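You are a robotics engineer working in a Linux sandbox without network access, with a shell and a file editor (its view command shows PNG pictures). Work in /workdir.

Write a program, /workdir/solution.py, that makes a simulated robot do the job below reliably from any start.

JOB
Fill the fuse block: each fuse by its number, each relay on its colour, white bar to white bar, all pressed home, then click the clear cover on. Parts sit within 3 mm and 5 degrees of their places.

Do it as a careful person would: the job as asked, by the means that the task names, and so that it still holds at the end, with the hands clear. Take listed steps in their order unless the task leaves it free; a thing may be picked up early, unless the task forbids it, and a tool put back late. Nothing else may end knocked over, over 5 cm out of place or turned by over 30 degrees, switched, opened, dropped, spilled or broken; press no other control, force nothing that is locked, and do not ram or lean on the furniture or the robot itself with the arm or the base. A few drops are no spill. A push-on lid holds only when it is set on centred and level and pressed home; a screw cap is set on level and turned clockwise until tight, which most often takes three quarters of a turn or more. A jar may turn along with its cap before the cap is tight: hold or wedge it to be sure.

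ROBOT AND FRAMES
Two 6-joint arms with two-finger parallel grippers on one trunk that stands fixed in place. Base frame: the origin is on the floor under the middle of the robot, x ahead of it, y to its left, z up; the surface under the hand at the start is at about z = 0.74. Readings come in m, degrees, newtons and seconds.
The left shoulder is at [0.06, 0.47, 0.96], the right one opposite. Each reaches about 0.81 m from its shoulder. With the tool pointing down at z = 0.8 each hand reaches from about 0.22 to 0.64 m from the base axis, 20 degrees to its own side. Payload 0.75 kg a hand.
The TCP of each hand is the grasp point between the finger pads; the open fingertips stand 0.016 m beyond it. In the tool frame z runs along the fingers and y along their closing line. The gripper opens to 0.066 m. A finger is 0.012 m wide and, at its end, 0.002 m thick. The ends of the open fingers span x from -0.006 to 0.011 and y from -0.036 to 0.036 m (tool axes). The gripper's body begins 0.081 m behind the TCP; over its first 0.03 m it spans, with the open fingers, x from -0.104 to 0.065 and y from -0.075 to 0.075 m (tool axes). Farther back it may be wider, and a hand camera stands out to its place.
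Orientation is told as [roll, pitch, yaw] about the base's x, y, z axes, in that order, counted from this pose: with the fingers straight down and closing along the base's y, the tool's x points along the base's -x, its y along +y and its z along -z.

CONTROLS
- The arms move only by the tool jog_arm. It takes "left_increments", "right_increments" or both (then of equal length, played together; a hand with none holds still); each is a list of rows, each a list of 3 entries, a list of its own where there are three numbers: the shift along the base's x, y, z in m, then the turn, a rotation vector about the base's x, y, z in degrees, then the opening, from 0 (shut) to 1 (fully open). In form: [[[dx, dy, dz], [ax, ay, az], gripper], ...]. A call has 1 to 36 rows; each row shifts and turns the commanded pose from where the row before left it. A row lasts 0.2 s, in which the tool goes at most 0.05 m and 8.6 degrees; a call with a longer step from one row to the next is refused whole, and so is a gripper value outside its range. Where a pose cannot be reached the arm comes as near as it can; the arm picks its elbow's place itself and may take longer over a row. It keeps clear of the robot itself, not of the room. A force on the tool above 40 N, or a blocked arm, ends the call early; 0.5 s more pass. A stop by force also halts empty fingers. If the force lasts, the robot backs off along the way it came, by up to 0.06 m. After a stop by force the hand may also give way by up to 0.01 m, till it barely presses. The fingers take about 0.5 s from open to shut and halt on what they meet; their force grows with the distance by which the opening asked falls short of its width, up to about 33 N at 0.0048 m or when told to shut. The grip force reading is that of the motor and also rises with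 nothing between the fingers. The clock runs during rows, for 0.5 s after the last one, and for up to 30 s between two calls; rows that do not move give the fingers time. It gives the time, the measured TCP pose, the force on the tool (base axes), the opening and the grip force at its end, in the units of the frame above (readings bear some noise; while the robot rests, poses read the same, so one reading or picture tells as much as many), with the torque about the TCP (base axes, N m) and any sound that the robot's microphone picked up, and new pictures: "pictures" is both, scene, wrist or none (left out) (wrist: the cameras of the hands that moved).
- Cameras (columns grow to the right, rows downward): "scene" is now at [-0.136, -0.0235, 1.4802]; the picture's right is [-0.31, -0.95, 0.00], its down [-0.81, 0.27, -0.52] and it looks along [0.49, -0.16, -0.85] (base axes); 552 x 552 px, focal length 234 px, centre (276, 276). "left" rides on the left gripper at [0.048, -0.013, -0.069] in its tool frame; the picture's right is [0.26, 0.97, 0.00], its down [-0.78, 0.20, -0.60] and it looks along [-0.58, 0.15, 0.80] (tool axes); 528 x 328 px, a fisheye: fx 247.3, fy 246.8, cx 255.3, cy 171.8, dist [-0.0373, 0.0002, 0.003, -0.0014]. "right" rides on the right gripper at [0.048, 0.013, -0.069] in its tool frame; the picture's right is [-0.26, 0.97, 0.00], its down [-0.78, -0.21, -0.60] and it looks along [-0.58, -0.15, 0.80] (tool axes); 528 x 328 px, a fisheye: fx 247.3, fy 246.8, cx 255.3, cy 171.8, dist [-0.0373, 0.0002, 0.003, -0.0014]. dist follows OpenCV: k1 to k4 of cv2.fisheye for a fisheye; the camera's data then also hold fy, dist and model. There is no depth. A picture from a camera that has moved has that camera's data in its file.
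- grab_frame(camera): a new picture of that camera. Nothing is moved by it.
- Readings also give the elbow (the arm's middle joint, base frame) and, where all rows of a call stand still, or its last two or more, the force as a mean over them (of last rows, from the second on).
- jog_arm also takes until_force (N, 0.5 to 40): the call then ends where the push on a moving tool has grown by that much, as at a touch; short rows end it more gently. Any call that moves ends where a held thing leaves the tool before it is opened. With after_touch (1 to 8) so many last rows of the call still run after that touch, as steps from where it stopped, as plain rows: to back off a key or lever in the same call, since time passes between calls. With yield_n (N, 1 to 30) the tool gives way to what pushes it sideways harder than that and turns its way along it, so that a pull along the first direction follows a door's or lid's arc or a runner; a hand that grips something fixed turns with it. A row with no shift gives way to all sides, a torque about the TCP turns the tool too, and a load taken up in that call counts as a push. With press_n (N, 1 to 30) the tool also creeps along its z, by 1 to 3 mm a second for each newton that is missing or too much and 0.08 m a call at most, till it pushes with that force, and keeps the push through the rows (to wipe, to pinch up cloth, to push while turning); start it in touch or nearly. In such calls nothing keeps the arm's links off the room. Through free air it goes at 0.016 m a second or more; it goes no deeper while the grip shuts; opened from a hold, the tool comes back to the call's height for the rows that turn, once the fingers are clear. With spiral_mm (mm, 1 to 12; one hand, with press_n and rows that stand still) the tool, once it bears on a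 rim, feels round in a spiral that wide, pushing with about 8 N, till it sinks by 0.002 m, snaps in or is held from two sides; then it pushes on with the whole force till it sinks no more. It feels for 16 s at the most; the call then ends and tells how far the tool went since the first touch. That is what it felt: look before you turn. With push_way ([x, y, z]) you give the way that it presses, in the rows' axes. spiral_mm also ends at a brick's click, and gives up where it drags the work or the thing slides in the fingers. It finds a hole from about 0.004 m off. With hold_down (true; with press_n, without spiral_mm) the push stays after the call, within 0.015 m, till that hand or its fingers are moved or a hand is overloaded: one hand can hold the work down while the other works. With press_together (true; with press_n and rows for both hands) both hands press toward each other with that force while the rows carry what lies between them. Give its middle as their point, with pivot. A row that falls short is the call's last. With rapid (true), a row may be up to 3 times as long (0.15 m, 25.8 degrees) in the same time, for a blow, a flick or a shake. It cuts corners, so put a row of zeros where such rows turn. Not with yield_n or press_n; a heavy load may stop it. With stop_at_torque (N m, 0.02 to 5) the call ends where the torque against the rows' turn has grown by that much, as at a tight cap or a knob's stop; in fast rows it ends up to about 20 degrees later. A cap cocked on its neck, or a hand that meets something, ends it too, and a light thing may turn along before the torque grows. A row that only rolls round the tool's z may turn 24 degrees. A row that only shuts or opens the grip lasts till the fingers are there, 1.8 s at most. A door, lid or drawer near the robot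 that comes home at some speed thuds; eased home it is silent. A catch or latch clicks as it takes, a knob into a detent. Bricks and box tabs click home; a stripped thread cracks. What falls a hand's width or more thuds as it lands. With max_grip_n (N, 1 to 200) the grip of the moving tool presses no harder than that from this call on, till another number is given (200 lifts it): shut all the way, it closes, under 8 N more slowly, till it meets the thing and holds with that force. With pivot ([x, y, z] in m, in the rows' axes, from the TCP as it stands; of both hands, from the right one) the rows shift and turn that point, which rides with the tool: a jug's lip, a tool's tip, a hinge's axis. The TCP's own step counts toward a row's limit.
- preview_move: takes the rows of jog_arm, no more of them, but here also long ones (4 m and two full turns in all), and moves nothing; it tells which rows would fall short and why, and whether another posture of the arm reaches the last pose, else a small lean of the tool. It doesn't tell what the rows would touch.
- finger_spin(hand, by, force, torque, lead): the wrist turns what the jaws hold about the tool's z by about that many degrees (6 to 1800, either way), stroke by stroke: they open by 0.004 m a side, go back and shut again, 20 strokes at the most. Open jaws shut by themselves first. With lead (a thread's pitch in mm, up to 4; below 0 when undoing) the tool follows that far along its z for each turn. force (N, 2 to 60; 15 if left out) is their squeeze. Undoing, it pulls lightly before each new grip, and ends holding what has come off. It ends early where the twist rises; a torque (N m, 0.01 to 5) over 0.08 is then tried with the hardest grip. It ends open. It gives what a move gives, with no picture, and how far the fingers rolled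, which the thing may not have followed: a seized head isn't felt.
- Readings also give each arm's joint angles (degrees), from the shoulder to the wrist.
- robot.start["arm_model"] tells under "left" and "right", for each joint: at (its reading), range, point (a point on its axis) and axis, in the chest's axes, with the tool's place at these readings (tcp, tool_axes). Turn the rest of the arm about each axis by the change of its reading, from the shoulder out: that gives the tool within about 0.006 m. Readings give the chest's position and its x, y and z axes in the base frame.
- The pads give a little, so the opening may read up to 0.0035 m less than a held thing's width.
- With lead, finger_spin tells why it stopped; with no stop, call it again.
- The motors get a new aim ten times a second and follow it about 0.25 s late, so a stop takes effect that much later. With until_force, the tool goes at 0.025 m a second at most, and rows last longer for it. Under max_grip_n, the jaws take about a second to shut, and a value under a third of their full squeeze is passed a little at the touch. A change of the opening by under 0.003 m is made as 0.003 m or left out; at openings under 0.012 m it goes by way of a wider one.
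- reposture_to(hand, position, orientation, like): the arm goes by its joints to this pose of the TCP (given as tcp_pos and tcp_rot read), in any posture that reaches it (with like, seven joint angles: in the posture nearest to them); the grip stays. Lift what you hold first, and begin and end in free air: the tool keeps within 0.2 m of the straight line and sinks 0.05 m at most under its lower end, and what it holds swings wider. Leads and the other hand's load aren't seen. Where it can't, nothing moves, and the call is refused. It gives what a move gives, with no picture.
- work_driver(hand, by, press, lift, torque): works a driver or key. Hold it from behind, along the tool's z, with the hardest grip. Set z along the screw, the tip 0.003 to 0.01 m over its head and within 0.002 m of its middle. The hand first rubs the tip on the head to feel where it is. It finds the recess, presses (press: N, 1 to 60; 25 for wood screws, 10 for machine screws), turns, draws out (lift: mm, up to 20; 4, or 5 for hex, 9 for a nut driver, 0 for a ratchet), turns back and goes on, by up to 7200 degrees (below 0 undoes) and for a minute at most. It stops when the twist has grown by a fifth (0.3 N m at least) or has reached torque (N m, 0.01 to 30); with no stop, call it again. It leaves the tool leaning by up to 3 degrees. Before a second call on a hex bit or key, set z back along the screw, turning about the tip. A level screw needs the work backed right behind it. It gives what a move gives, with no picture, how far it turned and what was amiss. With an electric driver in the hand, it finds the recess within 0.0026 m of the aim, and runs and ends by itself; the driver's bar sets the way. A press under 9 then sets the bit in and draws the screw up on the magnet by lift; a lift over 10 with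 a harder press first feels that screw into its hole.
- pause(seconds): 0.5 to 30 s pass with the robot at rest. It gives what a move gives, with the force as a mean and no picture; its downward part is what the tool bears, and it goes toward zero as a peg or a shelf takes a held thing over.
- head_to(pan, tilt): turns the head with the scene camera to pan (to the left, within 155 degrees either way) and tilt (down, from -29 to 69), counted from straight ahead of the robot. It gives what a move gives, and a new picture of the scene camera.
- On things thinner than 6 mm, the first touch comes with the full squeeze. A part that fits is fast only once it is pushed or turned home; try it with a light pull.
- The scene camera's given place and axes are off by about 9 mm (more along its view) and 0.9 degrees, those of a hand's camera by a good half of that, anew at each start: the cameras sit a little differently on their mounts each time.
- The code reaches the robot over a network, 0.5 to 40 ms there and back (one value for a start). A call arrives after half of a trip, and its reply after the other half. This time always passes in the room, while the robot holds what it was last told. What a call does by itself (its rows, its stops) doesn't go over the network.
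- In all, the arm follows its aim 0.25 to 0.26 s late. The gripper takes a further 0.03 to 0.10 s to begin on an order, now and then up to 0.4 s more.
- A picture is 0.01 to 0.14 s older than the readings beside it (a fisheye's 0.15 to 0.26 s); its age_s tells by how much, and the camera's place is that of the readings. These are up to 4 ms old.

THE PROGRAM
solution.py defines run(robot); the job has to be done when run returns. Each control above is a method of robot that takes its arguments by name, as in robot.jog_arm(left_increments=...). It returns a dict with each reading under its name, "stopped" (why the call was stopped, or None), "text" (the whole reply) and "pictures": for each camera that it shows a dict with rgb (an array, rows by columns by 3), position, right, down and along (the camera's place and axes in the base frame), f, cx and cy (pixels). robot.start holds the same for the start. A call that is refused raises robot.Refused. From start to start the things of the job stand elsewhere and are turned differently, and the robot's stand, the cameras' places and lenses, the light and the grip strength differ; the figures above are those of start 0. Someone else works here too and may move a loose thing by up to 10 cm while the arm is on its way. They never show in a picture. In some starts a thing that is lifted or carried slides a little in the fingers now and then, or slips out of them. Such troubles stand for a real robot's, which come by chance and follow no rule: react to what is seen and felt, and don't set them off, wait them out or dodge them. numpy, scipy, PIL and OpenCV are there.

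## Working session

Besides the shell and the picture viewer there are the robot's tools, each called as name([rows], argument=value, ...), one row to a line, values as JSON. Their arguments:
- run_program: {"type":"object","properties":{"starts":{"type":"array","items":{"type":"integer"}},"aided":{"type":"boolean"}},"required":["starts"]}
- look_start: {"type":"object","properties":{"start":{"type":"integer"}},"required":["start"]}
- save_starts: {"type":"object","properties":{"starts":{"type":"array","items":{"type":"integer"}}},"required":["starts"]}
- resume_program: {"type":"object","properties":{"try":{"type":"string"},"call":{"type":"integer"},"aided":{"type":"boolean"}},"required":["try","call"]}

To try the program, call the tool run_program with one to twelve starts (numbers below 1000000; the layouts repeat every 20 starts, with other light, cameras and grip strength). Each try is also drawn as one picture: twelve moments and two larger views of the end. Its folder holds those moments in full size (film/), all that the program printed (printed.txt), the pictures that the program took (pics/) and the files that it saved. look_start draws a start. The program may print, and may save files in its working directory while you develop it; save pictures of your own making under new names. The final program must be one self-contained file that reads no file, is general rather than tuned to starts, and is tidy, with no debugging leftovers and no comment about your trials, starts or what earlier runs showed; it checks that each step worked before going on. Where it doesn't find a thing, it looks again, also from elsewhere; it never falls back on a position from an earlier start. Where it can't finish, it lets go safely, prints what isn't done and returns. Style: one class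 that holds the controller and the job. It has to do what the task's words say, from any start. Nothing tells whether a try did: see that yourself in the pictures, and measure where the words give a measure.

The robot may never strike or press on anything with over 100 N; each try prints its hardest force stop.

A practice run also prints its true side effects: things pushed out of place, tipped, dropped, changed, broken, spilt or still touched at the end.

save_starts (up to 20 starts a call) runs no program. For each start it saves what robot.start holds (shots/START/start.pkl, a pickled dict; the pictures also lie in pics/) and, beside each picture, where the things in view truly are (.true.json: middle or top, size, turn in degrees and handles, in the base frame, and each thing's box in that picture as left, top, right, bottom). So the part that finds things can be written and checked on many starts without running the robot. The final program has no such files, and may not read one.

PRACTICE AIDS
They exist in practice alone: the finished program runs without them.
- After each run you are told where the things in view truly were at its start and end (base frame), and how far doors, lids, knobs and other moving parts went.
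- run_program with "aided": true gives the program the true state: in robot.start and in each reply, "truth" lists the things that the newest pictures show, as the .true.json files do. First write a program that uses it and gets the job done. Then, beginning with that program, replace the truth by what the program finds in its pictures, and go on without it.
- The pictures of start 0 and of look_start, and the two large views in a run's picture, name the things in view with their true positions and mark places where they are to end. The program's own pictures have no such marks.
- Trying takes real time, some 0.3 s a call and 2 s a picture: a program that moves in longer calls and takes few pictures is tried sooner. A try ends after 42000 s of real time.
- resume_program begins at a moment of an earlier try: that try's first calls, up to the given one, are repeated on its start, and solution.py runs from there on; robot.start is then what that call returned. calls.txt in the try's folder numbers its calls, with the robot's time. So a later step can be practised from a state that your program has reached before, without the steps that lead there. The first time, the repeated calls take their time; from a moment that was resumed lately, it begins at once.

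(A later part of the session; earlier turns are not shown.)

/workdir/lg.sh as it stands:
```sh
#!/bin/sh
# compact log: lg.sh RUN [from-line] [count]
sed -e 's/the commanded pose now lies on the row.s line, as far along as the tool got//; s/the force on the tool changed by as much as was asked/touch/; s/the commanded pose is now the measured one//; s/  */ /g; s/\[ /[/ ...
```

run_program(starts=[121,122,126,129,130,133,138,120,127,132,136,123], aided=true)

```text
start 121: the program ran to its end; ended at 889 s after 565 calls; force stops 0; side effects: none; picture: runs/028_start121/film.png
truly, at the start (base frame, m): fuse block middle [0.285, -0.193, 0.769], turned -89.0 degrees; blue cube relay middle [0.323, 0.065, 0.772], turned -89.0 degrees; grey cube relay middle [0.325, -0.035, 0.772], turned -89.0 degrees; green cube relay middle [0.348, 0.177, 0.759], turned 120.0 degrees; brown cube relay middle [0.324, 0.015, 0.772], turned -179.0 degrees; thirty amp fuse middle [0.209, 0.175, 0.744], turned 93.0 degrees; twenty amp fuse middle [0.23, 0.025, 0.771], turned -89.0 degrees; fifty amp fuse middle [0.23, -0.006, 0.771], turned -89.0 degrees; sixty amp fuse middle [0.348, 0.265, 0.744], turned 17.0 degrees; twenty amp fuse middle [0.231, -0.037, 0.771], turned -89.0 degrees; forty amp fuse middle [0.23, 0.056, 0.771], turned -89.0 degrees; clear fuse cover middle [0.285, -0.43, 0.784], turned -89.0 degrees; multimeter knob middle [0.491, -0.3, 0.776], turned to 0.0 degrees (shut 0.0, open 120.0); multimeter middle [0.505, -0.305, 0.754], turned -90.0 degrees; black test lead plug middle [0.525, -0.352, 0.748], turned 90.0 degrees; lithium cell middle [0.452, -0.2, 0.749], turned -78.0 degrees
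truly, at the end (base frame, m): fuse block middle [0.285, -0.194, 0.769], turned -89.0 degrees; blue cube relay middle [0.314, -0.126, 0.794], turned -89.0 degrees; grey cube relay middle [0.314, -0.171, 0.794], turned -89.0 degrees; green cube relay middle [0.315, -0.216, 0.794], turned -89.0 degrees; brown cube relay middle [0.316, -0.261, 0.794], turned -90.0 degrees; thirty amp fuse middle [0.272, -0.119, 0.791], turned 91.0 degrees; twenty amp fuse middle [0.272, -0.149, 0.791], turned -89.0 degrees; fifty amp fuse middle [0.272, -0.179, 0.791], turned -89.0 degrees; sixty amp fuse middle [0.273, -0.209, 0.791], turned 91.0 degrees; twenty amp fuse middle [0.273, -0.239, 0.791], turned -89.0 degrees; forty amp fuse middle [0.274, -0.269, 0.791], turned -89.0 degrees; clear fuse cover middle [0.293, -0.194, 0.804], turned -89.0 degrees; red test probe middle [0.45, -0.41, 0.745], turned -90.0 degrees; black test probe middle [0.474, -0.41, 0.745], turned -90.0 degrees; multimeter knob middle [0.491, -0.3, 0.776], turned to 0.0 degrees (shut 0.0, open 120.0); usb hub middle [0.465, 0.44, 0.749], turned -90.0 degrees
truly, parts that move: multimeter knob turns from 0 (shut) to 120 (open) degrees: 0 at the start, 0 to 0 on the way, 0 at the end
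The block is filled and covered.
end t=889 calls 565 cpu 30

start 122: the program ran to its end; ended at 1021 s after 626 calls; force stops 0; side effects: none; picture: runs/028_start122/film.png
truly, at the start (base frame, m): fuse block middle [0.288, -0.208, 0.769], turned -90.0 degrees; blue cube relay middle [0.328, 0.05, 0.772], turned -90.0 degrees; grey cube relay middle [0.329, -0.05, 0.772], turned -90.0 degrees; green cube relay middle [0.367, 0.111, 0.766], turned -138.0 degrees; brown cube relay middle [0.328, 0.0, 0.772], turned -180.0 degrees; thirty amp fuse middle [0.384, 0.193, 0.744], turned -176.0 degrees; twenty amp fuse middle [0.234, 0.011, 0.771], turned -90.0 degrees; fifty amp fuse middle [0.234, -0.02, 0.771], turned -90.0 degrees; sixty amp fuse middle [0.233, 0.104, 0.771], turned -90.0 degrees; twenty amp fuse middle [0.254, -0.059, 0.771], turned 41.0 degrees; forty amp fuse middle [0.234, 0.042, 0.771], turned -90.0 degrees; clear fuse cover middle [0.286, -0.445, 0.784], turned -90.0 degrees; sponge middle [0.465, 0.04, 0.756]; multimeter knob middle [0.491, -0.3, 0.776], turned to 0.0 degrees (shut 0.0, open 120.0); spliced wire with shrink sleeve middle [0.472, -0.075, 0.743], turned -76.0 degrees; multimeter middle [0.505, -0.305, 0.754], turned -90.0 degrees
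truly, at the end (base frame, m): fuse block middle [0.286, -0.209, 0.769], turned -89.0 degrees; blue cube relay middle [0.315, -0.141, 0.794], turned -89.0 degrees; grey cube relay middle [0.315, -0.186, 0.794], turned -89.0 degrees; green cube relay middle [0.316, -0.231, 0.794], turned -90.0 degrees; brown cube relay middle [0.317, -0.276, 0.794], turned -89.0 degrees; thirty amp fuse middle [0.273, -0.134, 0.791], turned 91.0 degrees; twenty amp fuse middle [0.273, -0.164, 0.791], turned -89.0 degrees; fifty amp fuse middle [0.273, -0.194, 0.791], turned -89.0 degrees; sixty amp fuse middle [0.274, -0.224, 0.791], turned 91.0 degrees; twenty amp fuse middle [0.274, -0.254, 0.791], turned -89.0 degrees; forty amp fuse middle [0.275, -0.284, 0.791], turned -89.0 degrees; clear fuse cover middle [0.294, -0.209, 0.804], turned -89.0 degrees; red test probe middle [0.45, -0.41, 0.745], turned -90.0 degrees; black test probe middle [0.474, -0.41, 0.745], turned -90.0 degrees; multimeter knob middle [0.491, -0.3, 0.776], turned to 0.0 degrees (shut 0.0, open 120.0); usb hub middle [0.465, 0.44, 0.749], turned -90.0 degrees
truly, parts that move: multimeter knob turns from 0 (shut) to 120 (open) degrees: 0 at the start, 0 to 0 on the way, 0 at the end
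The block is filled and covered.
end t=1021 calls 626 cpu 32

start 126: the program ran to its end; ended at 1344 s after 814 calls; force stops 6, the hardest at 52 N; side effects: none; picture: runs/028_start126/film.png
truly, at the start (base frame, m): fuse block middle [0.284, -0.209, 0.769], turned -91.0 degrees; blue cube relay middle [0.329, 0.049, 0.772], turned -91.0 degrees; grey cube relay middle [0.328, -0.051, 0.772], turned -91.0 degrees; green cube relay middle [0.347, 0.174, 0.758], turned 113.0 degrees; brown cube relay middle [0.328, -0.001, 0.772], turned 179.0 degrees; thirty amp fuse middle [0.226, 0.144, 0.752], turned 90.0 degrees; twenty amp fuse middle [0.234, 0.011, 0.771], turned -91.0 degrees; fifty amp fuse middle [0.234, -0.02, 0.771], turned -91.0 degrees; sixty amp fuse middle [0.247, 0.241, 0.744], turned -46.0 degrees; twenty amp fuse middle [0.234, -0.051, 0.771], turned -91.0 degrees; forty amp fuse middle [0.274, 0.074, 0.756], turned 87.0 degrees; clear fuse cover middle [0.303, -0.449, 0.784], turned 174.0 degrees; multimeter knob middle [0.491, -0.3, 0.776], turned to 0.0 degrees (shut 0.0, open 120.0); sponge middle [0.465, 0.04, 0.756]; multimeter middle [0.505, -0.305, 0.754], turned -90.0 degrees; lithium cell middle [0.452, -0.2, 0.749], turned -78.0 degrees
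truly, at the end (base frame, m): fuse block middle [0.283, -0.21, 0.769], turned -91.0 degrees; blue cube relay middle [0.314, -0.143, 0.793], turned -91.0 degrees; grey cube relay middle [0.313, -0.188, 0.794], turned -91.0 degrees; green cube relay middle [0.313, -0.233, 0.794], turned -91.0 degrees; brown cube relay middle [0.312, -0.278, 0.794], turned -91.0 degrees; thirty amp fuse middle [0.272, -0.135, 0.791], turned 89.0 degrees; twenty amp fuse middle [0.271, -0.165, 0.791], turned -91.0 degrees; fifty amp fuse middle [0.271, -0.195, 0.791], turned -91.0 degrees; sixty amp fuse middle [0.271, -0.225, 0.791], turned 89.0 degrees; twenty amp fuse middle [0.27, -0.255, 0.791], turned 89.0 degrees; forty amp fuse middle [0.27, -0.285, 0.791], turned 89.0 degrees; clear fuse cover middle [0.291, -0.21, 0.804], turned -91.0 degrees; red test probe middle [0.45, -0.41, 0.745], turned -90.0 degrees; black test probe middle [0.474, -0.41, 0.745], turned -90.0 degrees; multimeter knob middle [0.491, -0.3, 0.776], turned to 0.0 degrees (shut 0.0, open 120.0); usb hub middle [0.465, 0.44, 0.749], turned -90.0 degrees
truly, parts that move: multimeter knob turns from 0 (shut) to 120 (open) degrees: 0 at the start, 0 to 0 on the way, 0 at the end
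Setback: the fingers did not shut on the right thing.
The block is filled and covered.
end t=1344 calls 814 cpu 68

start 129: the program ran to its end; ended at 1025 s after 633 calls; force stops 0; side effects: none; picture: runs/028_start129/film.png
truly, at the start (base frame, m): fuse block middle [0.296, -0.159, 0.769], turned -91.0 degrees; blue cube relay middle [0.378, 0.135, 0.766], turned -25.0 degrees; grey cube relay middle [0.385, -0.016, 0.766], turned -10.0 degrees; green cube relay middle [0.36, 0.203, 0.754], turned -158.0 degrees; brown cube relay middle [0.381, 0.045, 0.766], turned -112.0 degrees; thirty amp fuse middle [0.325, 0.28, 0.744], turned 8.0 degrees; twenty amp fuse middle [0.246, 0.06, 0.771], turned -91.0 degrees; fifty amp fuse middle [0.246, 0.029, 0.771], turned -91.0 degrees; sixty amp fuse middle [0.247, 0.153, 0.771], turned -91.0 degrees; twenty amp fuse middle [0.246, -0.002, 0.771], turned -91.0 degrees; forty amp fuse middle [0.246, 0.091, 0.771], turned -91.0 degrees; clear fuse cover middle [0.29, -0.396, 0.784], turned -91.0 degrees; multimeter knob middle [0.491, -0.25, 0.776], turned to 0.0 degrees (shut 0.0, open 120.0); lithium cell middle [0.452, -0.15, 0.749], turned -78.0 degrees; blue work board middle [0.292, -0.159, 0.753], turned -91.0 degrees; sponge middle [0.465, 0.09, 0.756]
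truly, at the end (base frame, m): fuse block middle [0.296, -0.16, 0.769], turned -91.0 degrees; blue cube relay middle [0.327, -0.093, 0.794], turned -91.0 degrees; grey cube relay middle [0.326, -0.137, 0.794], turned -91.0 degrees; green cube relay middle [0.326, -0.182, 0.794], turned -90.0 degrees; brown cube relay middle [0.325, -0.227, 0.794], turned -91.0 degrees; thirty amp fuse middle [0.284, -0.085, 0.791], turned 89.0 degrees; twenty amp fuse middle [0.284, -0.115, 0.791], turned 89.0 degrees; fifty amp fuse middle [0.284, -0.145, 0.791], turned -91.0 degrees; sixty amp fuse middle [0.284, -0.175, 0.791], turned -91.0 degrees; twenty amp fuse middle [0.283, -0.205, 0.791], turned -91.0 degrees; forty amp fuse middle [0.283, -0.235, 0.791], turned 89.0 degrees; clear fuse cover middle [0.304, -0.16, 0.804], turned -91.0 degrees; red test probe middle [0.45, -0.36, 0.745], turned -90.0 degrees; black test probe middle [0.474, -0.36, 0.745], turned -90.0 degrees; memory stick middle [0.465, 0.518, 0.775], turned -90.0 degrees; multimeter knob middle [0.491, -0.25, 0.776], turned to 0.0 degrees (shut 0.0, open 120.0)
truly, parts that move: multimeter knob turns from 0 (shut) to 120 (open) degrees: 0 at the start, 0 to 0 on the way, 0 at the end
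The block is filled and covered.
end t=1026 calls 633 cpu 30

start 130: the program ran to its end; ended at 1089 s after 680 calls; force stops 0; side effects: none; picture: runs/028_start130/film.png
truly, at the start (base frame, m): fuse block middle [0.352, -0.14, 0.769], turned -90.0 degrees; blue cube relay middle [0.442, 0.168, 0.766], turned 25.0 degrees; grey cube relay middle [0.394, 0.018, 0.772], turned -90.0 degrees; green cube relay middle [0.386, 0.248, 0.754], turned 22.0 degrees; brown cube relay middle [0.435, 0.05, 0.766], turned 15.0 degrees; thirty amp fuse middle [0.3, 0.141, 0.771], turned -90.0 degrees; twenty amp fuse middle [0.3, 0.079, 0.771], turned -90.0 degrees; fifty amp fuse middle [0.3, 0.048, 0.771], turned -90.0 degrees; sixty amp fuse middle [0.268, 0.269, 0.744], turned -79.0 degrees; twenty amp fuse middle [0.3, 0.017, 0.771], turned -90.0 degrees; forty amp fuse middle [0.3, 0.11, 0.771], turned -90.0 degrees; clear fuse cover middle [0.348, -0.377, 0.784], turned -90.0 degrees; blue work board middle [0.348, -0.14, 0.753], turned -90.0 degrees; sponge middle [0.515, 0.09, 0.756]; scrap basin middle [0.645, 0.26, 0.791], turned -90.0 degrees; old heat sink middle [0.609, 0.275, 0.752], turned -105.0 degrees
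truly, at the end (base frame, m): fuse block middle [0.352, -0.141, 0.769], turned -90.0 degrees; blue cube relay middle [0.382, -0.073, 0.794], turned -91.0 degrees; grey cube relay middle [0.382, -0.118, 0.793], turned -90.0 degrees; green cube relay middle [0.382, -0.163, 0.794], turned -91.0 degrees; brown cube relay middle [0.381, -0.208, 0.794], turned -90.0 degrees; thirty amp fuse middle [0.34, -0.066, 0.791], turned -90.0 degrees; twenty amp fuse middle [0.34, -0.096, 0.791], turned -90.0 degrees; fifty amp fuse middle [0.339, -0.126, 0.791], turned 90.0 degrees; sixty amp fuse middle [0.339, -0.156, 0.791], turned 90.0 degrees; twenty amp fuse middle [0.339, -0.186, 0.791], turned -90.0 degrees; forty amp fuse middle [0.339, -0.216, 0.791], turned -90.0 degrees; clear fuse cover middle [0.36, -0.141, 0.804], turned -90.0 degrees; red test probe middle [0.5, -0.36, 0.745], turned -90.0 degrees; black test probe middle [0.524, -0.36, 0.745], turned -90.0 degrees; multimeter knob middle [0.541, -0.25, 0.776], turned to 0.0 degrees (shut 0.0, open 120.0); usb hub middle [0.515, 0.49, 0.749], turned -90.0 degrees
truly, parts that move: multimeter knob turns from 0 (shut) to 120 (open) degrees: 0 at the start, 0 to 0 on the way, 0 at the end
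The block is filled and covered.
end t=1089 calls 680 cpu 38

start 133: the program ran to its end; ended at 1432 s after 901 calls; force stops 0; side effects: none; picture: runs/028_start133/film.png
truly, at the start (base frame, m): fuse block middle [0.43, -0.132, 0.769], turned -78.0 degrees; blue cube relay middle [0.442, 0.149, 0.772], turned -90.0 degrees; grey cube relay middle [0.524, 0.068, 0.754], turned -63.0 degrees; green cube relay middle [0.513, 0.238, 0.761], turned -22.0 degrees; brown cube relay middle [0.442, 0.1, 0.772], turned 180.0 degrees; thirty amp fuse middle [0.349, 0.173, 0.771], turned -90.0 degrees; twenty amp fuse middle [0.389, 0.101, 0.756], turned 76.0 degrees; fifty amp fuse middle [0.393, 0.031, 0.756], turned 64.0 degrees; sixty amp fuse middle [0.349, 0.204, 0.771], turned -90.0 degrees; twenty amp fuse middle [0.348, 0.049, 0.771], turned -90.0 degrees; forty amp fuse middle [0.348, 0.142, 0.771], turned -90.0 degrees; clear fuse cover middle [0.406, -0.396, 0.784], turned -81.0 degrees; sponge middle [0.565, 0.14, 0.756]; scrap basin middle [0.695, 0.31, 0.791], turned -90.0 degrees; blue work board middle [0.395, -0.108, 0.753], turned -90.0 degrees; old heat sink middle [0.659, 0.325, 0.752], turned -105.0 degrees
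truly, at the end (base frame, m): fuse block middle [0.429, -0.133, 0.769], turned -78.0 degrees; blue cube relay middle [0.444, -0.06, 0.794], turned -77.0 degrees; grey cube relay middle [0.454, -0.104, 0.794], turned -78.0 degrees; green cube relay middle [0.463, -0.148, 0.794], turned -78.0 degrees; brown cube relay middle [0.473, -0.192, 0.794], turned -78.0 degrees; thirty amp fuse middle [0.401, -0.062, 0.791], turned 102.0 degrees; twenty amp fuse middle [0.408, -0.091, 0.791], turned 102.0 degrees; fifty amp fuse middle [0.414, -0.121, 0.791], turned 102.0 degrees; sixty amp fuse middle [0.421, -0.15, 0.791], turned 102.0 degrees; twenty amp fuse middle [0.427, -0.179, 0.791], turned 102.0 degrees; forty amp fuse middle [0.433, -0.209, 0.791], turned 102.0 degrees; clear fuse cover middle [0.437, -0.131, 0.804], turned -78.0 degrees; red test probe middle [0.55, -0.31, 0.745], turned -90.0 degrees; black test probe middle [0.574, -0.31, 0.745], turned -90.0 degrees; multimeter knob middle [0.591, -0.2, 0.776], turned to 0.0 degrees (shut 0.0, open 120.0); blue work board middle [0.394, -0.109, 0.753], turned -90.0 degrees
truly, parts that move: multimeter knob turns from 0 (shut) to 120 (open) degrees: 0 at the start, 0 to 0 on the way, 0 at the end
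The block is filled and covered.
end t=1432 calls 901 cpu 59

start 138: the program ran to its end; ended at 1134 s after 713 calls; force stops 0; side effects: none; picture: runs/028_start138/film.png
truly, at the start (base frame, m): fuse block middle [0.346, -0.16, 0.769], turned -88.0 degrees; blue cube relay middle [0.379, 0.099, 0.772], turned -88.0 degrees; grey cube relay middle [0.468, -0.003, 0.754], turned 159.0 degrees; green cube relay middle [0.424, 0.181, 0.766], turned 13.0 degrees; brown cube relay middle [0.423, 0.027, 0.766], turned 7.0 degrees; thirty amp fuse middle [0.285, 0.119, 0.771], turned -88.0 degrees; twenty amp fuse middle [0.287, 0.057, 0.771], turned -88.0 degrees; fifty amp fuse middle [0.288, 0.026, 0.771], turned -88.0 degrees; sixty amp fuse middle [0.328, 0.268, 0.744], turned -33.0 degrees; twenty amp fuse middle [0.289, -0.004, 0.771], turned -88.0 degrees; forty amp fuse middle [0.286, 0.088, 0.771], turned -88.0 degrees; clear fuse cover middle [0.368, -0.409, 0.784], turned -73.0 degrees; sponge middle [0.515, 0.09, 0.756]; blue work board middle [0.342, -0.16, 0.753], turned -88.0 degrees; spliced wire with shrink sleeve middle [0.522, -0.025, 0.743], turned -76.0 degrees; lithium cell middle [0.502, -0.15, 0.749], turned -78.0 degrees
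truly, at the end (base frame, m): fuse block middle [0.345, -0.16, 0.769], turned -88.0 degrees; blue cube relay middle [0.373, -0.092, 0.794], turned -88.0 degrees; grey cube relay middle [0.374, -0.137, 0.794], turned -87.0 degrees; green cube relay middle [0.376, -0.182, 0.794], turned -89.0 degrees; brown cube relay middle [0.377, -0.227, 0.794], turned -88.0 degrees; thirty amp fuse middle [0.33, -0.086, 0.791], turned 92.0 degrees; twenty amp fuse middle [0.331, -0.116, 0.791], turned -88.0 degrees; fifty amp fuse middle [0.332, -0.146, 0.791], turned -88.0 degrees; sixty amp fuse middle [0.333, -0.176, 0.791], turned 92.0 degrees; twenty amp fuse middle [0.334, -0.206, 0.791], turned -88.0 degrees; forty amp fuse middle [0.335, -0.236, 0.791], turned 92.0 degrees; clear fuse cover middle [0.353, -0.16, 0.804], turned 92.0 degrees; red test probe middle [0.5, -0.36, 0.745], turned -90.0 degrees; black test probe middle [0.524, -0.36, 0.745], turned -90.0 degrees; multimeter knob middle [0.541, -0.25, 0.776], turned to 0.0 degrees (shut 0.0, open 120.0); usb hub middle [0.515, 0.49, 0.749], turned -90.0 degrees
truly, parts that move: multimeter knob turns from 0 (shut) to 120 (open) degrees: 0 at the start, 0 to 0 on the way, 0 at the end
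The block is filled and covered.
end t=1134 calls 713 cpu 41

start 120: the program ran to its end; ended at 1190 s after 717 calls; force stops 1, the hardest at 40 N; side effects: none; picture: runs/028_start120/film.png
truly, at the start (base frame, m): fuse block middle [0.336, -0.255, 0.769], turned -89.0 degrees; blue cube relay middle [0.374, 0.004, 0.772], turned -89.0 degrees; grey cube relay middle [0.451, -0.1, 0.754], turned -27.0 degrees; green cube relay middle [0.412, 0.136, 0.754], turned -30.0 degrees; brown cube relay middle [0.375, -0.046, 0.772], turned -179.0 degrees; thirty amp fuse middle [0.258, 0.123, 0.744], turned -95.0 degrees; twenty amp fuse middle [0.28, -0.037, 0.771], turned -89.0 degrees; fifty amp fuse middle [0.281, -0.068, 0.771], turned -89.0 degrees; sixty amp fuse middle [0.25, 0.193, 0.744], turned 113.0 degrees; twenty amp fuse middle [0.282, -0.099, 0.771], turned -89.0 degrees; forty amp fuse middle [0.28, -0.006, 0.771], turned -89.0 degrees; clear fuse cover middle [0.342, -0.503, 0.784], turned -99.0 degrees; multimeter knob middle [0.541, -0.35, 0.776], turned to 0.0 degrees (shut 0.0, open 120.0); multimeter middle [0.555, -0.355, 0.754], turned -90.0 degrees; lithium cell middle [0.502, -0.25, 0.749], turned -78.0 degrees; sponge middle [0.515, -0.01, 0.756]
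truly, at the end (base frame, m): fuse block middle [0.336, -0.255, 0.769], turned -89.0 degrees; blue cube relay middle [0.365, -0.187, 0.794], turned -89.0 degrees; grey cube relay middle [0.366, -0.232, 0.794], turned -88.0 degrees; green cube relay middle [0.367, -0.277, 0.794], turned -89.0 degrees; brown cube relay middle [0.367, -0.322, 0.794], turned -89.0 degrees; thirty amp fuse middle [0.323, -0.18, 0.791], turned 91.0 degrees; twenty amp fuse middle [0.323, -0.21, 0.791], turned -89.0 degrees; fifty amp fuse middle [0.324, -0.24, 0.791], turned -89.0 degrees; sixty amp fuse middle [0.324, -0.27, 0.791], turned 91.0 degrees; twenty amp fuse middle [0.325, -0.3, 0.791], turned -89.0 degrees; forty amp fuse middle [0.325, -0.33, 0.791], turned -89.0 degrees; clear fuse cover middle [0.344, -0.255, 0.804], turned -89.0 degrees; blue work board middle [0.332, -0.255, 0.753], turned -89.0 degrees; red test probe middle [0.5, -0.46, 0.745], turned -90.0 degrees; multimeter knob middle [0.541, -0.35, 0.776], turned to 0.0 degrees (shut 0.0, open 120.0); memory stick middle [0.515, 0.418, 0.775], turned -90.0 degrees
truly, parts that move: multimeter knob turns from 0 (shut) to 120 (open) degrees: 0 at the start, 0 to 0 on the way, 0 at the end
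Setback: the blue fuse did not find its socket.
Setback: the green relay did not find its socket.
Setback: the green relay did not find its socket.
Setback: the green relay did not find its socket.
The block is filled and covered.
end t=1190 calls 717 cpu 26

start 127: the program ran to its end; ended at 1365 s after 864 calls; force stops 0; side effects: capacitor was pushed out of place; picture: runs/028_start127/film.png
truly, at the start (base frame, m): fuse block middle [0.346, -0.125, 0.769], turned -91.0 degrees; blue cube relay middle [0.392, 0.133, 0.772], turned -91.0 degrees; grey cube relay middle [0.484, -0.024, 0.754], turned 8.0 degrees; green cube relay middle [0.463, 0.187, 0.759], turned 11.0 degrees; brown cube relay middle [0.391, 0.083, 0.772], turned 179.0 degrees; thirty amp fuse middle [0.298, 0.157, 0.771], turned -91.0 degrees; twenty amp fuse middle [0.297, 0.095, 0.771], turned -91.0 degrees; fifty amp fuse middle [0.297, 0.064, 0.771], turned -91.0 degrees; sixty amp fuse middle [0.337, 0.202, 0.756], turned -71.0 degrees; twenty amp fuse middle [0.296, 0.033, 0.771], turned -91.0 degrees; forty amp fuse middle [0.298, 0.126, 0.771], turned -91.0 degrees; clear fuse cover middle [0.339, -0.362, 0.784], turned -91.0 degrees; blue work board middle [0.342, -0.125, 0.753], turned -91.0 degrees; lithium cell middle [0.502, -0.15, 0.749], turned -78.0 degrees; multimeter knob middle [0.541, -0.25, 0.776], turned to 0.0 degrees (shut 0.0, open 120.0); lithium cell middle [0.555, -0.118, 0.749], turned 8.0 degrees
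truly, at the end (base frame, m): fuse block middle [0.345, -0.125, 0.769], turned -91.0 degrees; blue cube relay middle [0.376, -0.059, 0.794], turned -92.0 degrees; grey cube relay middle [0.376, -0.103, 0.794], turned -91.0 degrees; green cube relay middle [0.375, -0.148, 0.794], turned -92.0 degrees; brown cube relay middle [0.374, -0.193, 0.794], turned -92.0 degrees; thirty amp fuse middle [0.334, -0.05, 0.791], turned 89.0 degrees; twenty amp fuse middle [0.334, -0.08, 0.791], turned 89.0 degrees; fifty amp fuse middle [0.333, -0.11, 0.791], turned -91.0 degrees; sixty amp fuse middle [0.333, -0.14, 0.791], turned 89.0 degrees; twenty amp fuse middle [0.332, -0.17, 0.791], turned -91.0 degrees; forty amp fuse middle [0.332, -0.2, 0.791], turned 89.0 degrees; clear fuse cover middle [0.353, -0.125, 0.804], turned -91.0 degrees; red test probe middle [0.5, -0.36, 0.745], turned -90.0 degrees; black test probe middle [0.524, -0.36, 0.745], turned -90.0 degrees; multimeter knob middle [0.541, -0.25, 0.776], turned to 0.0 degrees (shut 0.0, open 120.0); usb hub middle [0.515, 0.49, 0.749], turned -90.0 degrees
truly, parts that move: multimeter knob turns from 0 (shut) to 120 (open) degrees: 0 at the start, 0 to 0 on the way, 0 at the end
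Setback: the fingers did not shut on the right thing.
The block is filled and covered.
end t=1365 calls 864 cpu 67

start 132: the program ran to its end; ended at 1201 s after 726 calls; force stops 0; side effects: none; picture: runs/028_start132/film.png
truly, at the start (base frame, m): fuse block middle [0.408, -0.259, 0.769], turned 97.0 degrees; blue cube relay middle [0.428, 0.038, 0.772], turned -89.0 degrees; grey cube relay middle [0.538, -0.134, 0.754], turned -121.0 degrees; green cube relay middle [0.476, 0.119, 0.766], turned 56.0 degrees; brown cube relay middle [0.474, -0.012, 0.766], turned -28.0 degrees; thirty amp fuse middle [0.334, 0.059, 0.771], turned -89.0 degrees; twenty amp fuse middle [0.335, -0.003, 0.771], turned -89.0 degrees; fifty amp fuse middle [0.335, -0.034, 0.771], turned -89.0 degrees; sixty amp fuse middle [0.351, 0.133, 0.751], turned 88.0 degrees; twenty amp fuse middle [0.336, -0.065, 0.771], turned -89.0 degrees; forty amp fuse middle [0.334, 0.028, 0.771], turned -89.0 degrees; clear fuse cover middle [0.392, -0.502, 0.784], turned 92.0 degrees; blue work board middle [0.386, -0.221, 0.753], turned -89.0 degrees; lithium cell middle [0.552, -0.25, 0.749], turned -78.0 degrees; multimeter knob middle [0.591, -0.35, 0.776], turned to 0.0 degrees (shut 0.0, open 120.0); sponge middle [0.565, -0.01, 0.756]
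truly, at the end (base frame, m): fuse block middle [0.407, -0.259, 0.769], turned 97.0 degrees; blue cube relay middle [0.386, -0.33, 0.794], turned 97.0 degrees; grey cube relay middle [0.38, -0.285, 0.794], turned 98.0 degrees; green cube relay middle [0.374, -0.24, 0.794], turned 97.0 degrees; brown cube relay middle [0.369, -0.196, 0.794], turned 98.0 degrees; thirty amp fuse middle [0.429, -0.332, 0.791], turned -83.0 degrees; twenty amp fuse middle [0.425, -0.302, 0.791], turned -83.0 degrees; fifty amp fuse middle [0.421, -0.272, 0.791], turned -83.0 degrees; sixty amp fuse middle [0.417, -0.243, 0.791], turned 97.0 degrees; twenty amp fuse middle [0.413, -0.213, 0.791], turned -83.0 degrees; forty amp fuse middle [0.409, -0.183, 0.791], turned 97.0 degrees; clear fuse cover middle [0.399, -0.26, 0.804], turned -82.0 degrees; blue work board middle [0.386, -0.221, 0.753], turned -89.0 degrees; red test probe middle [0.55, -0.46, 0.745], turned -90.0 degrees; memory stick middle [0.565, 0.418, 0.775], turned -90.0 degrees; multimeter knob middle [0.591, -0.35, 0.776], turned to 0.0 degrees (shut 0.0, open 120.0)
truly, parts that move: multimeter knob turns from 0 (shut) to 120 (open) degrees: 0 at the start, 0 to 0 on the way, 0 at the end
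Setback: the grey relay is not where it was.
The block is filled and covered.
end t=1201 calls 726 cpu 57

start 136: the program ran to its end; ended at 1254 s after 794 calls; force stops 0; side effects: none; picture: runs/028_start136/film.png
truly, at the start (base frame, m): fuse block middle [0.351, -0.143, 0.769], turned -90.0 degrees; blue cube relay middle [0.393, 0.115, 0.772], turned -90.0 degrees; grey cube relay middle [0.393, 0.015, 0.772], turned -90.0 degrees; green cube relay middle [0.464, 0.181, 0.758], turned 2.0 degrees; brown cube relay middle [0.393, 0.065, 0.772], turned -180.0 degrees; thirty amp fuse middle [0.328, 0.204, 0.755], turned 93.0 degrees; twenty amp fuse middle [0.299, 0.076, 0.771], turned -90.0 degrees; fifty amp fuse middle [0.299, 0.045, 0.771], turned -90.0 degrees; sixty amp fuse middle [0.29, 0.207, 0.753], turned 92.0 degrees; twenty amp fuse middle [0.299, 0.014, 0.771], turned -90.0 degrees; forty amp fuse middle [0.339, 0.134, 0.756], turned 3.0 degrees; clear fuse cover middle [0.348, -0.38, 0.784], turned -90.0 degrees; blue work board middle [0.347, -0.143, 0.753], turned -90.0 degrees; sponge middle [0.515, 0.09, 0.756]; lithium cell middle [0.502, -0.15, 0.749], turned -78.0 degrees; multimeter knob middle [0.541, -0.25, 0.776], turned to 0.0 degrees (shut 0.0, open 120.0)
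truly, at the end (base frame, m): fuse block middle [0.351, -0.144, 0.769], turned -90.0 degrees; blue cube relay middle [0.381, -0.077, 0.794], turned -90.0 degrees; grey cube relay middle [0.381, -0.121, 0.794], turned -90.0 degrees; green cube relay middle [0.381, -0.166, 0.794], turned -90.0 degrees; brown cube relay middle [0.381, -0.212, 0.794], turned -90.0 degrees; thirty amp fuse middle [0.339, -0.069, 0.791], turned 90.0 degrees; twenty amp fuse middle [0.339, -0.099, 0.791], turned -90.0 degrees; fifty amp fuse middle [0.339, -0.129, 0.791], turned 90.0 degrees; sixty amp fuse middle [0.339, -0.159, 0.791], turned 90.0 degrees; twenty amp fuse middle [0.339, -0.189, 0.791], turned -90.0 degrees; forty amp fuse middle [0.339, -0.219, 0.791], turned 90.0 degrees; clear fuse cover middle [0.359, -0.144, 0.804], turned -90.0 degrees; red test probe middle [0.5, -0.36, 0.745], turned -90.0 degrees; black test probe middle [0.524, -0.36, 0.745], turned -90.0 degrees; multimeter knob middle [0.541, -0.25, 0.776], turned to 0.0 degrees (shut 0.0, open 120.0); usb hub middle [0.515, 0.49, 0.749], turned -90.0 degrees
truly, parts that move: multimeter knob turns from 0 (shut) to 120 (open) degrees: 0 at the start, 0 to 0 on the way, 0 at the end
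Setback: the left arm does not reach there.
The block is filled and covered.
end t=1254 calls 794 cpu 52

start 123: the program ran to its end; ended at 957 s after 620 calls; force stops 0; side effects: none; picture: runs/028_start123/film.png
truly, at the start (base frame, m): fuse block middle [0.388, -0.202, 0.769], turned -89.0 degrees; blue cube relay middle [0.424, 0.057, 0.772], turned -89.0 degrees; grey cube relay middle [0.426, -0.043, 0.772], turned -89.0 degrees; green cube relay middle [0.423, 0.213, 0.754], turned 95.0 degrees; brown cube relay middle [0.425, 0.007, 0.772], turned -179.0 degrees; thirty amp fuse middle [0.352, 0.118, 0.77], turned -3.0 degrees; twenty amp fuse middle [0.331, 0.016, 0.771], turned -89.0 degrees; fifty amp fuse middle [0.332, -0.015, 0.771], turned -89.0 degrees; sixty amp fuse middle [0.477, 0.208, 0.744], turned -61.0 degrees; twenty amp fuse middle [0.332, -0.046, 0.771], turned -89.0 degrees; forty amp fuse middle [0.33, 0.047, 0.771], turned -89.0 degrees; clear fuse cover middle [0.389, -0.439, 0.784], turned -89.0 degrees; blue work board middle [0.384, -0.202, 0.753], turned -89.0 degrees; lithium cell middle [0.552, -0.2, 0.749], turned -78.0 degrees; multimeter knob middle [0.591, -0.3, 0.776], turned to 0.0 degrees (shut 0.0, open 120.0); lithium cell middle [0.605, -0.168, 0.749], turned 8.0 degrees
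truly, at the end (base frame, m): fuse block middle [0.387, -0.203, 0.769], turned -89.0 degrees; blue cube relay middle [0.416, -0.135, 0.794], turned -89.0 degrees; grey cube relay middle [0.417, -0.18, 0.793], turned -89.0 degrees; green cube relay middle [0.417, -0.224, 0.794], turned -88.0 degrees; brown cube relay middle [0.418, -0.27, 0.794], turned -89.0 degrees; thirty amp fuse middle [0.373, -0.128, 0.791], turned -89.0 degrees; twenty amp fuse middle [0.374, -0.158, 0.791], turned -89.0 degrees; fifty amp fuse middle [0.375, -0.188, 0.791], turned -89.0 degrees; sixty amp fuse middle [0.375, -0.218, 0.791], turned 91.0 degrees; twenty amp fuse middle [0.376, -0.248, 0.791], turned -89.0 degrees; forty amp fuse middle [0.376, -0.278, 0.791], turned 91.0 degrees; clear fuse cover middle [0.395, -0.203, 0.804], turned -89.0 degrees; blue work board middle [0.383, -0.203, 0.753], turned -89.0 degrees; red test probe middle [0.55, -0.41, 0.745], turned -90.0 degrees; black test probe middle [0.574, -0.41, 0.745], turned -90.0 degrees; memory stick middle [0.565, 0.468, 0.775], turned -90.0 degrees
truly, parts that move: multimeter knob turns from 0 (shut) to 120 (open) degrees: 0 at the start, 0 to 0 on the way, 0 at the end
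The block is filled and covered.
end t=957 calls 620 cpu 33
```

```bash
cd /workdir && cp job.py job_v4.py && cp -r src src_v4; python3 sm.py 028 2>&1 | cut -c1-190
```

```text
== 028_start120 end t=1190 calls 717 cpu 26 | feed p90 [1.1 1.4 1.3] max [2.  3.2 3.6] clicks 14,18,18,18,23,28,23,32,32,28,23 circles 20 E0 [ 4.7 -3.3 -0.2] share min 0.29
    refit 216 check_hold sc 0.32 [-0.1 -0.3 -0.5] [0. -0. -0.] err [0.8 -3.2 6.5] tilt 1/1 was [1.1 -3.3 7.] t 1/1
    refit 218 check_hold sc 0.45 [-0.9 1.2 0.4] [0. 0.1 -0.2] err [1.8 -2. 7.4] tilt 1/1 was [0.6 -3. 7.] t 1/1
    [231] stopped in row 3 (right hand): the force on the tool passed its limit at 40 N  after the stop); the comm
    !! 232 ('the blue fuse did not find its socket') <insert 214 t=339
    refit 406 check_hold sc 0.57 [-1.4 0.2 2.5] [-0.1 -0. 0.] err [4.7 -1.9 10.6] tilt 45/43 was [5.2 0.9 9.8] t 45/43
    bars [-91. -54. -50. -81.]
    !! 507 ('the green relay did not find its socket') <insert 488 t=763
    bars [-91. -54. -90. -81.]
    !! 530 ('the green relay did not find its socket') <insert 510 t=806
    bars [-91. -94. -90. -81.]
    !! 552 ('the green relay did not find its socket') <insert 533 t=852
== 028_start121 end t=889 calls 565 cpu 30 | feed p90 [1.1 1.1 1.2] max [2.2 1.6 1.7] clicks 18,18,28,23,18,23,23,23,23,23,28 circles 4 E0 [10.4   1.2  -0.65] share min 0.42
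    plan green fuse [218. 168. 744.] lead 0.26 err [8.4 -0.7 -0.] tilt 90/88 NONE
== 028_start122 end t=1021 calls 626 cpu 32 | feed p90 [1.1 1.5 4.8] max [ 3.2  5.4 12.8] clicks 28,23,23,23,23,23,28,23,23,34,23 circles 7 E0 [-6.3  1.3 -0.7] share min 0.4
    refit 273 check_hold sc 0.51 [-1. -0.2 -0.3] [-0. 0. -0.2] err [-5.9 0.9 6.5] tilt 1/9 was [-5.2 1.6 6.8] t 1/9
    refit 309 check_hold sc 0.55 [-0.2 -0.6 -0.] [-0.2 -0. -0.] err [-10.5 -2.4 6.1] tilt 36/38 was [-9.9 -2.5 5.9] t 36/38
== 028_start123 end t=957 calls 620 cpu 33 | feed p90 [1.  1.1 1.2] max [1.9 1.5 1.4] clicks 18,18,18,23,23,23,23,28,28,28,18 circles 3 E0 [ 3.9  -2.35 -0.7 ] share min 0.37
== 028_start126 end t=1344 calls 814 cpu 68 | feed p90 [2.7 2.8 1.3] max [5.3 5.3 4.4] clicks 28,23,14,28,23,34,28,34,28,23,18 circles 5 E0 [-1.4 -0.6 -0.7] share min 0.4
    plan green fuse [231. 142. 752.] lead 0.12 err [-1.5 -2. -1.2] tilt 83/87 NONE
    [49] stopped in row 3 (left hand): the force on the tool passed its limit at 40 N  after the stop); the comman
    plan green fuse [227. 143. 751.] lead 0.16 err [-2.2 -1.6 -1.1] tilt 90/88 NONE
    [75] stopped in row 3 (left hand): the force on the tool passed its limit at 40 N  after the stop); the comman
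    [76] stopped in row 3 (left hand): the force on the tool passed its limit at 52 N  after the stop); the comman
    [77] stopped in row 3 (left hand): the force on the tool passed its limit at 40 N  after the stop); the comman
    plan green fuse [259. 143. 751.] lead 0.20 err [-2. -0.7 -0.3] tilt 85/85 l LAY c17.2 lean13 sz34+13 roll15 bite17
    [628] stopped in row 3 (left hand): the force on the tool passed its limit at 40 N  after the stop); the comma
    [629] stopped in row 3 (left hand): the force on the tool passed its limit at 50 N  after the stop); the comma
    !! 652 ('the fingers did not shut on the right thing') <pick 636 t=1023 green fuse
    plan green fuse [262. 150. 749.] lead 0.32 err [-1.9 -1.4 -1.4] tilt 89/88 NONE
    plan green fuse [262. 151. 744.] lead 0.36 err [-1.7 -1.3 0.3] tilt 90/88 NONE
== 028_start127 end t=1365 calls 864 cpu 67 | feed p90 [1.  1.  1.4] max [2.5 4.3 5.3] clicks 23,18,23,28,23,28,28,28,28,28,14 circles 3 E0 [-1.3 -1.7 -0.7] share min 0.48
    found yellow fuse [296. 93. 776.] lead 0.18 err [-0.2 60.2 -1.2] tilt 0/0
    !! 630 ('the fingers did not shut on the right thing') <pick 616 t=963 green relay
== 028_start129 end t=1026 calls 633 cpu 30 | feed p90 [1.  1.1 1. ] max [3.4 1.7 1.5] clicks 18,18,23,18,18,23,23,18,23,28,23 circles 2 E0 [ 1.3 -0.1 -0.6] share min 0.25
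== 028_start130 end t=1089 calls 680 cpu 38 | feed p90 [1.1 1.  1.3] max [1.6 1.6 6.8] clicks 23,14,18,18,18,23,23,23,23,28,23 circles 4 E0 [ 3.7  -3.35 -0.35] share min 0.31
== 028_start132 end t=1201 calls 726 cpu 57 | feed p90 [1.  1.2 1.2] max [1.9 2.2 2.4] clicks 28,23,23,18,18,18,28,28,28,34,28 circles 8 E0 [ 1.  -0.2 -1. ] share min 0.32
    refit 438 pick sc 0.20 [1.7 -5.6 -14.1] [-3.5 -0. 0.2] err [8.3 12.7 1.5] tilt 89/90 was [20.9 21.6 -0.1] t 89/90
    !! 438 ('the grey relay is not where it was') <pick 435 t=698 grey relay
== 028_start133 end t=1432 calls 901 cpu 59 | feed p90 [1.2 1.1 1.2] max [2.7 1.7 2.5] clicks 18,23,14,23,14,18,23,23,28,28,18 circles 3 E0 [-2.3 -0.7 -0.5] share min 0.36
== 028_start136 end t=1254 calls 794 cpu 52 | feed p90 [1.2 1.6 1.3] max [1.7 2.2 2.2] clicks 18,23,22,28,18,14,23,28,23,28,23 circles 6 E0 [-9.1  1.  -0.5] share min 0.42
    [54] left hand OOR: row 2 (row 2: the arm can't take that pose from this posture; short by 0.015 m and 1.0 deg
    !! 54 ('the left arm does not reach there') <lay 53 t=111 left
    [56] left hand OOR: row 1 (row 1: the arm can't take that pose from this posture; short by 0.011 m and 0.0 deg
    refit 222 check_hold sc 0.49 [0.6 1. -0.7] [0. -0. -0.1] err [-6.2 0.9 7.7] tilt 1/1 was [-7.2 1.5 8.4] t 1/1
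    refit 224 check_hold sc 0.55 [0.5 0.7 -0.8] [-0. 0.1 -0.1] err [-10.7 1.5 7.] tilt 0/2 was [-10. 1. 7.7] t 0/2
    refit 226 check_hold sc 0.51 [-0.2 0.2 -0.2] [-0.1 0. 0.] err [-10.9 2. 7.3] tilt 0/2 was [-10.7 2.1 7.5] t 0/2
== 028_start138 end t=1134 calls 713 cpu 41 | feed p90 [0.9 1.  1.2] max [1.9 1.9 1.8] clicks 23,23,18,18,28,23,23,23,23,23,23 circles 3 E0 [ 2.   0.5 -0.4] share min 0.32
```

```bash
cd /workdir && n=$(grep -n "insert 214" runs/028_start120/log.txt | head -1 | cut -d: -f1); ./lg.sh 028_start120 $((n-3)) 34 130; echo; n=$(grep -n "refit 406" runs/028_start120/log.txt | head -1 | cut -d: -f1); ./lg.sh 028_start120 $((n-5)) 22 130; echo;  n=$(grep -n "insert 488" runs/028_start120/log.txt | head -1 | cut -d: -f1); ./lg.sh 028_start120 $((n-11)) 21 130
```

```text
 refit 204 hand_over sc 0.60 [-3.8 2.2 -0.9] [0.1 -2. 0.2] err [5.5 -3.9 0.9] tilt 43/44 was [3. -6.8 -1.] t 45/44
 feed 210 n4 [-0.5 -0.7 -0.1] [0.2 -0. 0.3]
 take 211 [-1.8 0.5 0.5] [-0.4 -0.4 0.1] w 7.9 F [-0.8 -2.3 2.4]
insert 214 t=339
 refit 216 hold sc 0.32 [-0.1 -0.3 -0.5] [0. -0. -0.] err [0.8 -3.2 6.5] tilt 1/1 was [1.1 -3.3 7.] t 1/1
 block [0.1 -0. 0.1] [-0. 0. -0.] share 0.71
 refit 218 hold sc 0.45 [-0.9 1.2 0.4] [0. 0.1 -0.2] err [1.8 -2. 7.4] tilt 1/1 was [0.6 -3. 7.] t 1/1
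 block [-0. -0. 0.] [0. -0. 0.] share 0.67
 feed 221 n3 [0.3 3.2 -3.6] [-0.5 -0.1 0.2]
 bear 222 6 [-0.4 3.3 19.3] [0.5 -0.1 -0.] F [-2. -1. 17.] 
 bear 223 11 [-0.4 3.3 19.3] [0.5 -0.1 -0.] F [-3. -1. 20.] 
 bear 224 6 3.5 [-0.3 3.1 18.4] [0.6 0. -0.1] F [-1. 0. 16.] 
 bear 225 11 [-0.3 3.1 18.3] [0.6 0. -0.1] F [-4. -2. 24.] 
 bear 226 6 5.0 [0.2 3. 17.3] [0.9 0. -0.5] F [0. 0. 13.] 
 bear 227 11 [0.3 2.5 17.3] [0.7 0. -0.2] F [-2. -1. 22.] 
 bear 228 6 6.5 [0.7 2.6 16.3] [0.7 -0.2 -0.2] F [0. 1. 11.] 
 bear 229 11 [0.8 2.6 16.2] [0.7 -0.2 -0.] F [-0. 2. 20.] 
 bear 230 22 [0.8 2.3 16.] [0.6 -0.2 0.1] F [0. 0. 29.] 
 [231] stopped in row 3 (right hand): the force on the tool passed its limit at 40 N (the readings are from after the stop); 
 bear 231 32 [0.7 2.2 16.2] [0.6 -0.2 0.1] F [-1. -2. 3.] 
!! 232 RuntimeError('the blue fuse did not find its socket')
insert 235 t=381
 refit 237 hold sc 0.38 [-0.3 0.4 -0.9] [0.1 0. -0.] err [1.4 -3.3 2.8] tilt 1/1 was [1. -3.6 3.7] t 1/1
 block [0. 0.1 0.1] [-0. -0. -0.] share 0.69
 refit 239 hold sc 0.36 [-0.2 0.4 -0.8] [0.1 0. -0.] err [1.5 -3. 2.7] tilt 0/1 was [1.1 -3.2 3.5] t 0/1
 block [-0. -0. 0.] [-0. 0. -0.] share 0.67
 feed 240 n1 [0.7 -0.3 1.3] [0.1 0.2 -0.2]
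 bear 247 6 [-0.3 -0.3 10.3] [-0.2 0.2 0.1] F [1. 1. 8.] 
 bear 248 11 [-0.5 -0.5 8.3] [-0.1 0.1 0.1] F [-2. -1. 14.] 
 bear 249 6 3.5 [-0.4 -0.1 7.7] [0. 0. -0.3] F [-1. -2. 13.] 
 bear 250 14 [-0.4 -0.1 7.3] [0. 0. -0.2] F [0. -1. 20.] 
 bear 251 18 [-0.8 0. 4.] [-0.1 0.2 -0.3] F [4. 2. 15.] CLICK
 bear 252 20 [-0.5 -0.1 3.5] [-0.1 0.1 -0.2] F [1. 1. 30.] 
 bear 253 0 [-0.5 -0.1 3.6] [-0.1 0.1 -0.2] F [1. 0. 13.] 

 take 398 [1.1 -0.4 -0.8] [0. 0.3 -0.] w 27.1 F [-6.3 7.6 3.5]
 feed 401 n3 [0.3 -0.5 0.7] [0.1 0.2 -0.1]
 refit 403 hold sc 0.89 [-1.3 0.2 -0.2] [0. 0.1 0.1] err [7.4 -4.3 -1.2] tilt 90/90 was [7.6 -4.4 0.1] t 90/90
hand_over 403 t=611
 refit 404 hold sc 0.92 [-0.3 0.1 -0.2] [0. 0.1 0.] err [7.4 -4.3 -1.4] tilt 90/90 was [7.5 -4.5 -1.1] t 90/90
 refit 406 hold sc 0.57 [-1.4 0.2 2.5] [-0.1 -0. 0.] err [4.7 -1.9 10.6] tilt 45/43 was [5.2 0.9 9.8] t 45/43
 refit 413 hand_over sc 0.55 [-7.3 0.6 -6.8] [-0.4 3.7 -0.5] err [3.9 -3.4 2.1] tilt 42/43 was [4.5 -2.9 12.4] t 45/43
 feed 419 n4 [1.4 -0.2 0.4] [-0.1 -0. 0.2]
 take 420 [0.7 -0.5 1.3] [-0. 0.1 0.1] w 26.8 F [-6. -7.9 1.8]
insert 423 t=640
 refit 426 hold sc 0.33 [-0.2 -0.1 -0.3] [-0.2 0. 0.1] err [2.9 -2.8 3.6] tilt 0/1 was [3. -3. 3.9] t 0/1
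 block [-0. -0. -0.] [-0. -0. 0.1] share 0.67
 refit 428 hold sc 0.35 [-0.3 0.3 0.7] [-0.3 -0. 0.1] err [3.2 -2.9 4.] tilt 0/1 was [3. -3.1 3.3] t 0/1
 block [0.1 0. 0.] [-0. -0. 0.1] share 0.49
 bars [158. -73. -66. -101.]
 feed 430 n2 [2. -1.3 -0.8] [0.3 0.6 0.2]
 bear 433 6 [0.8 0.3 11.2] [0.2 -0.2 0.] F [2. 0. 9.] 
 bear 434 11 [0.8 0.4 9.8] [0.1 -0.2 0.] F [2. 2. 13.] 
 bear 435 6 3.5 [0.8 0.4 9.3] [0.2 -0.1 -0.2] F [1. 0. 11.] 
 bear 436 11 [0.7 0.3 9.2] [0.1 -0.2 0.2] F [2. 2. 16.] 
 bear 437 6 5.0 [0.6 0.3 8.8] [0.2 0. -0.3] F [-2. -2. 10.] 
 bear 438 11 [0.7 0.3 8.7] [0.1 -0.1 -0.1] F [4. 2. 16.] 

 refit 455 pick sc 0.68 [-0.1 -0. 1.4] [-1.7 -0.2 0.1] err [7.7 -3.9 -0.2] tilt 90/90 was [9. -4.4 -0.1] t 90/90
 feed 462 n5 [-1.6 -0.7 -0.6] [0.2 -0.4 -0.1]
 take 463 [-1.7 -0.4 -0.5] [0. -0.5 -0.1] w 26.8 F [-1.3 1.9 5.4]
 feed 466 n3 [0.4 -0.1 0.9] [0.1 0.1 -0.]
 refit 468 hold sc 0.64 [-2. 0.3 0.1] [-0.1 0.1 0.] err [7.3 -5.1 -1.4] tilt 90/90 was [7.2 -5.4 0.6] t 91/90
hand_over 468 t=731
 refit 469 hold sc 0.68 [-0.3 0.1 -0.1] [0. 0.1 0.] err [7.6 -4.3 -2.5] tilt 90/91 was [7.4 -4.3 -2.1] t 90/91
 refit 471 hold sc 0.91 [0.2 -0.2 0.2] [0.1 0.1 0.1] err [4.7 -7.1 -0.8] tilt 45/45 was [4.5 -7.1 -1.] t 45/45
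 refit 478 hand_over sc 0.47 [4.4 3.4 -5.3] [-0. -0.6 -0.4] err [2.8 0.5 -2.] tilt 46/45 was [5.4 -6.8 -1.4] t 45/45
 feed 484 n4 [0.8 0.6 -0.] [0. 0. -0.]
 take 485 [0.6 0.8 0.3] [-0.1 0. -0.] w 26.8 F [-6.3 -8.2 3.9]
insert 488 t=763
 refit 490 hold sc 0.43 [0.5 -2.7 2.] [-0.1 0. 0.] err [2.5 -2.8 -1.] tilt 1/1 was [-0.2 -3.4 -3.] t 1/1
 block [0.1 0. 0.] [0. 0. -0.2] share 0.49
 refit 492 hold sc 0.45 [0.5 -2.7 1.9] [-0. 0.1 0.] err [2.5 -3.1 -1.6] tilt 0/1 was [-0.1 -3.6 -3.5] t 0/1
 block [-0.1 0.1 -0.] [0. -0. -0.] share 0.48
 bars [-91. -54. -50. -81.]
 feed 494 n2 [0.5 1.6 -0.1] [-0.4 0. -0.3]
 bear 497 6 [-2.2 -0.9 8.1] [-0.1 0.3 -0.2] F [1. 0. 6.] 
 bear 498 11 [-2.2 -0.9 7.9] [-0.1 0.3 -0.1] F [0. -1. 18.] 
 bear 499 6 3.5 [-1.7 -0.6 7.8] [0.1 0.3 -0.2] F [-5. -4. 14.] 
```

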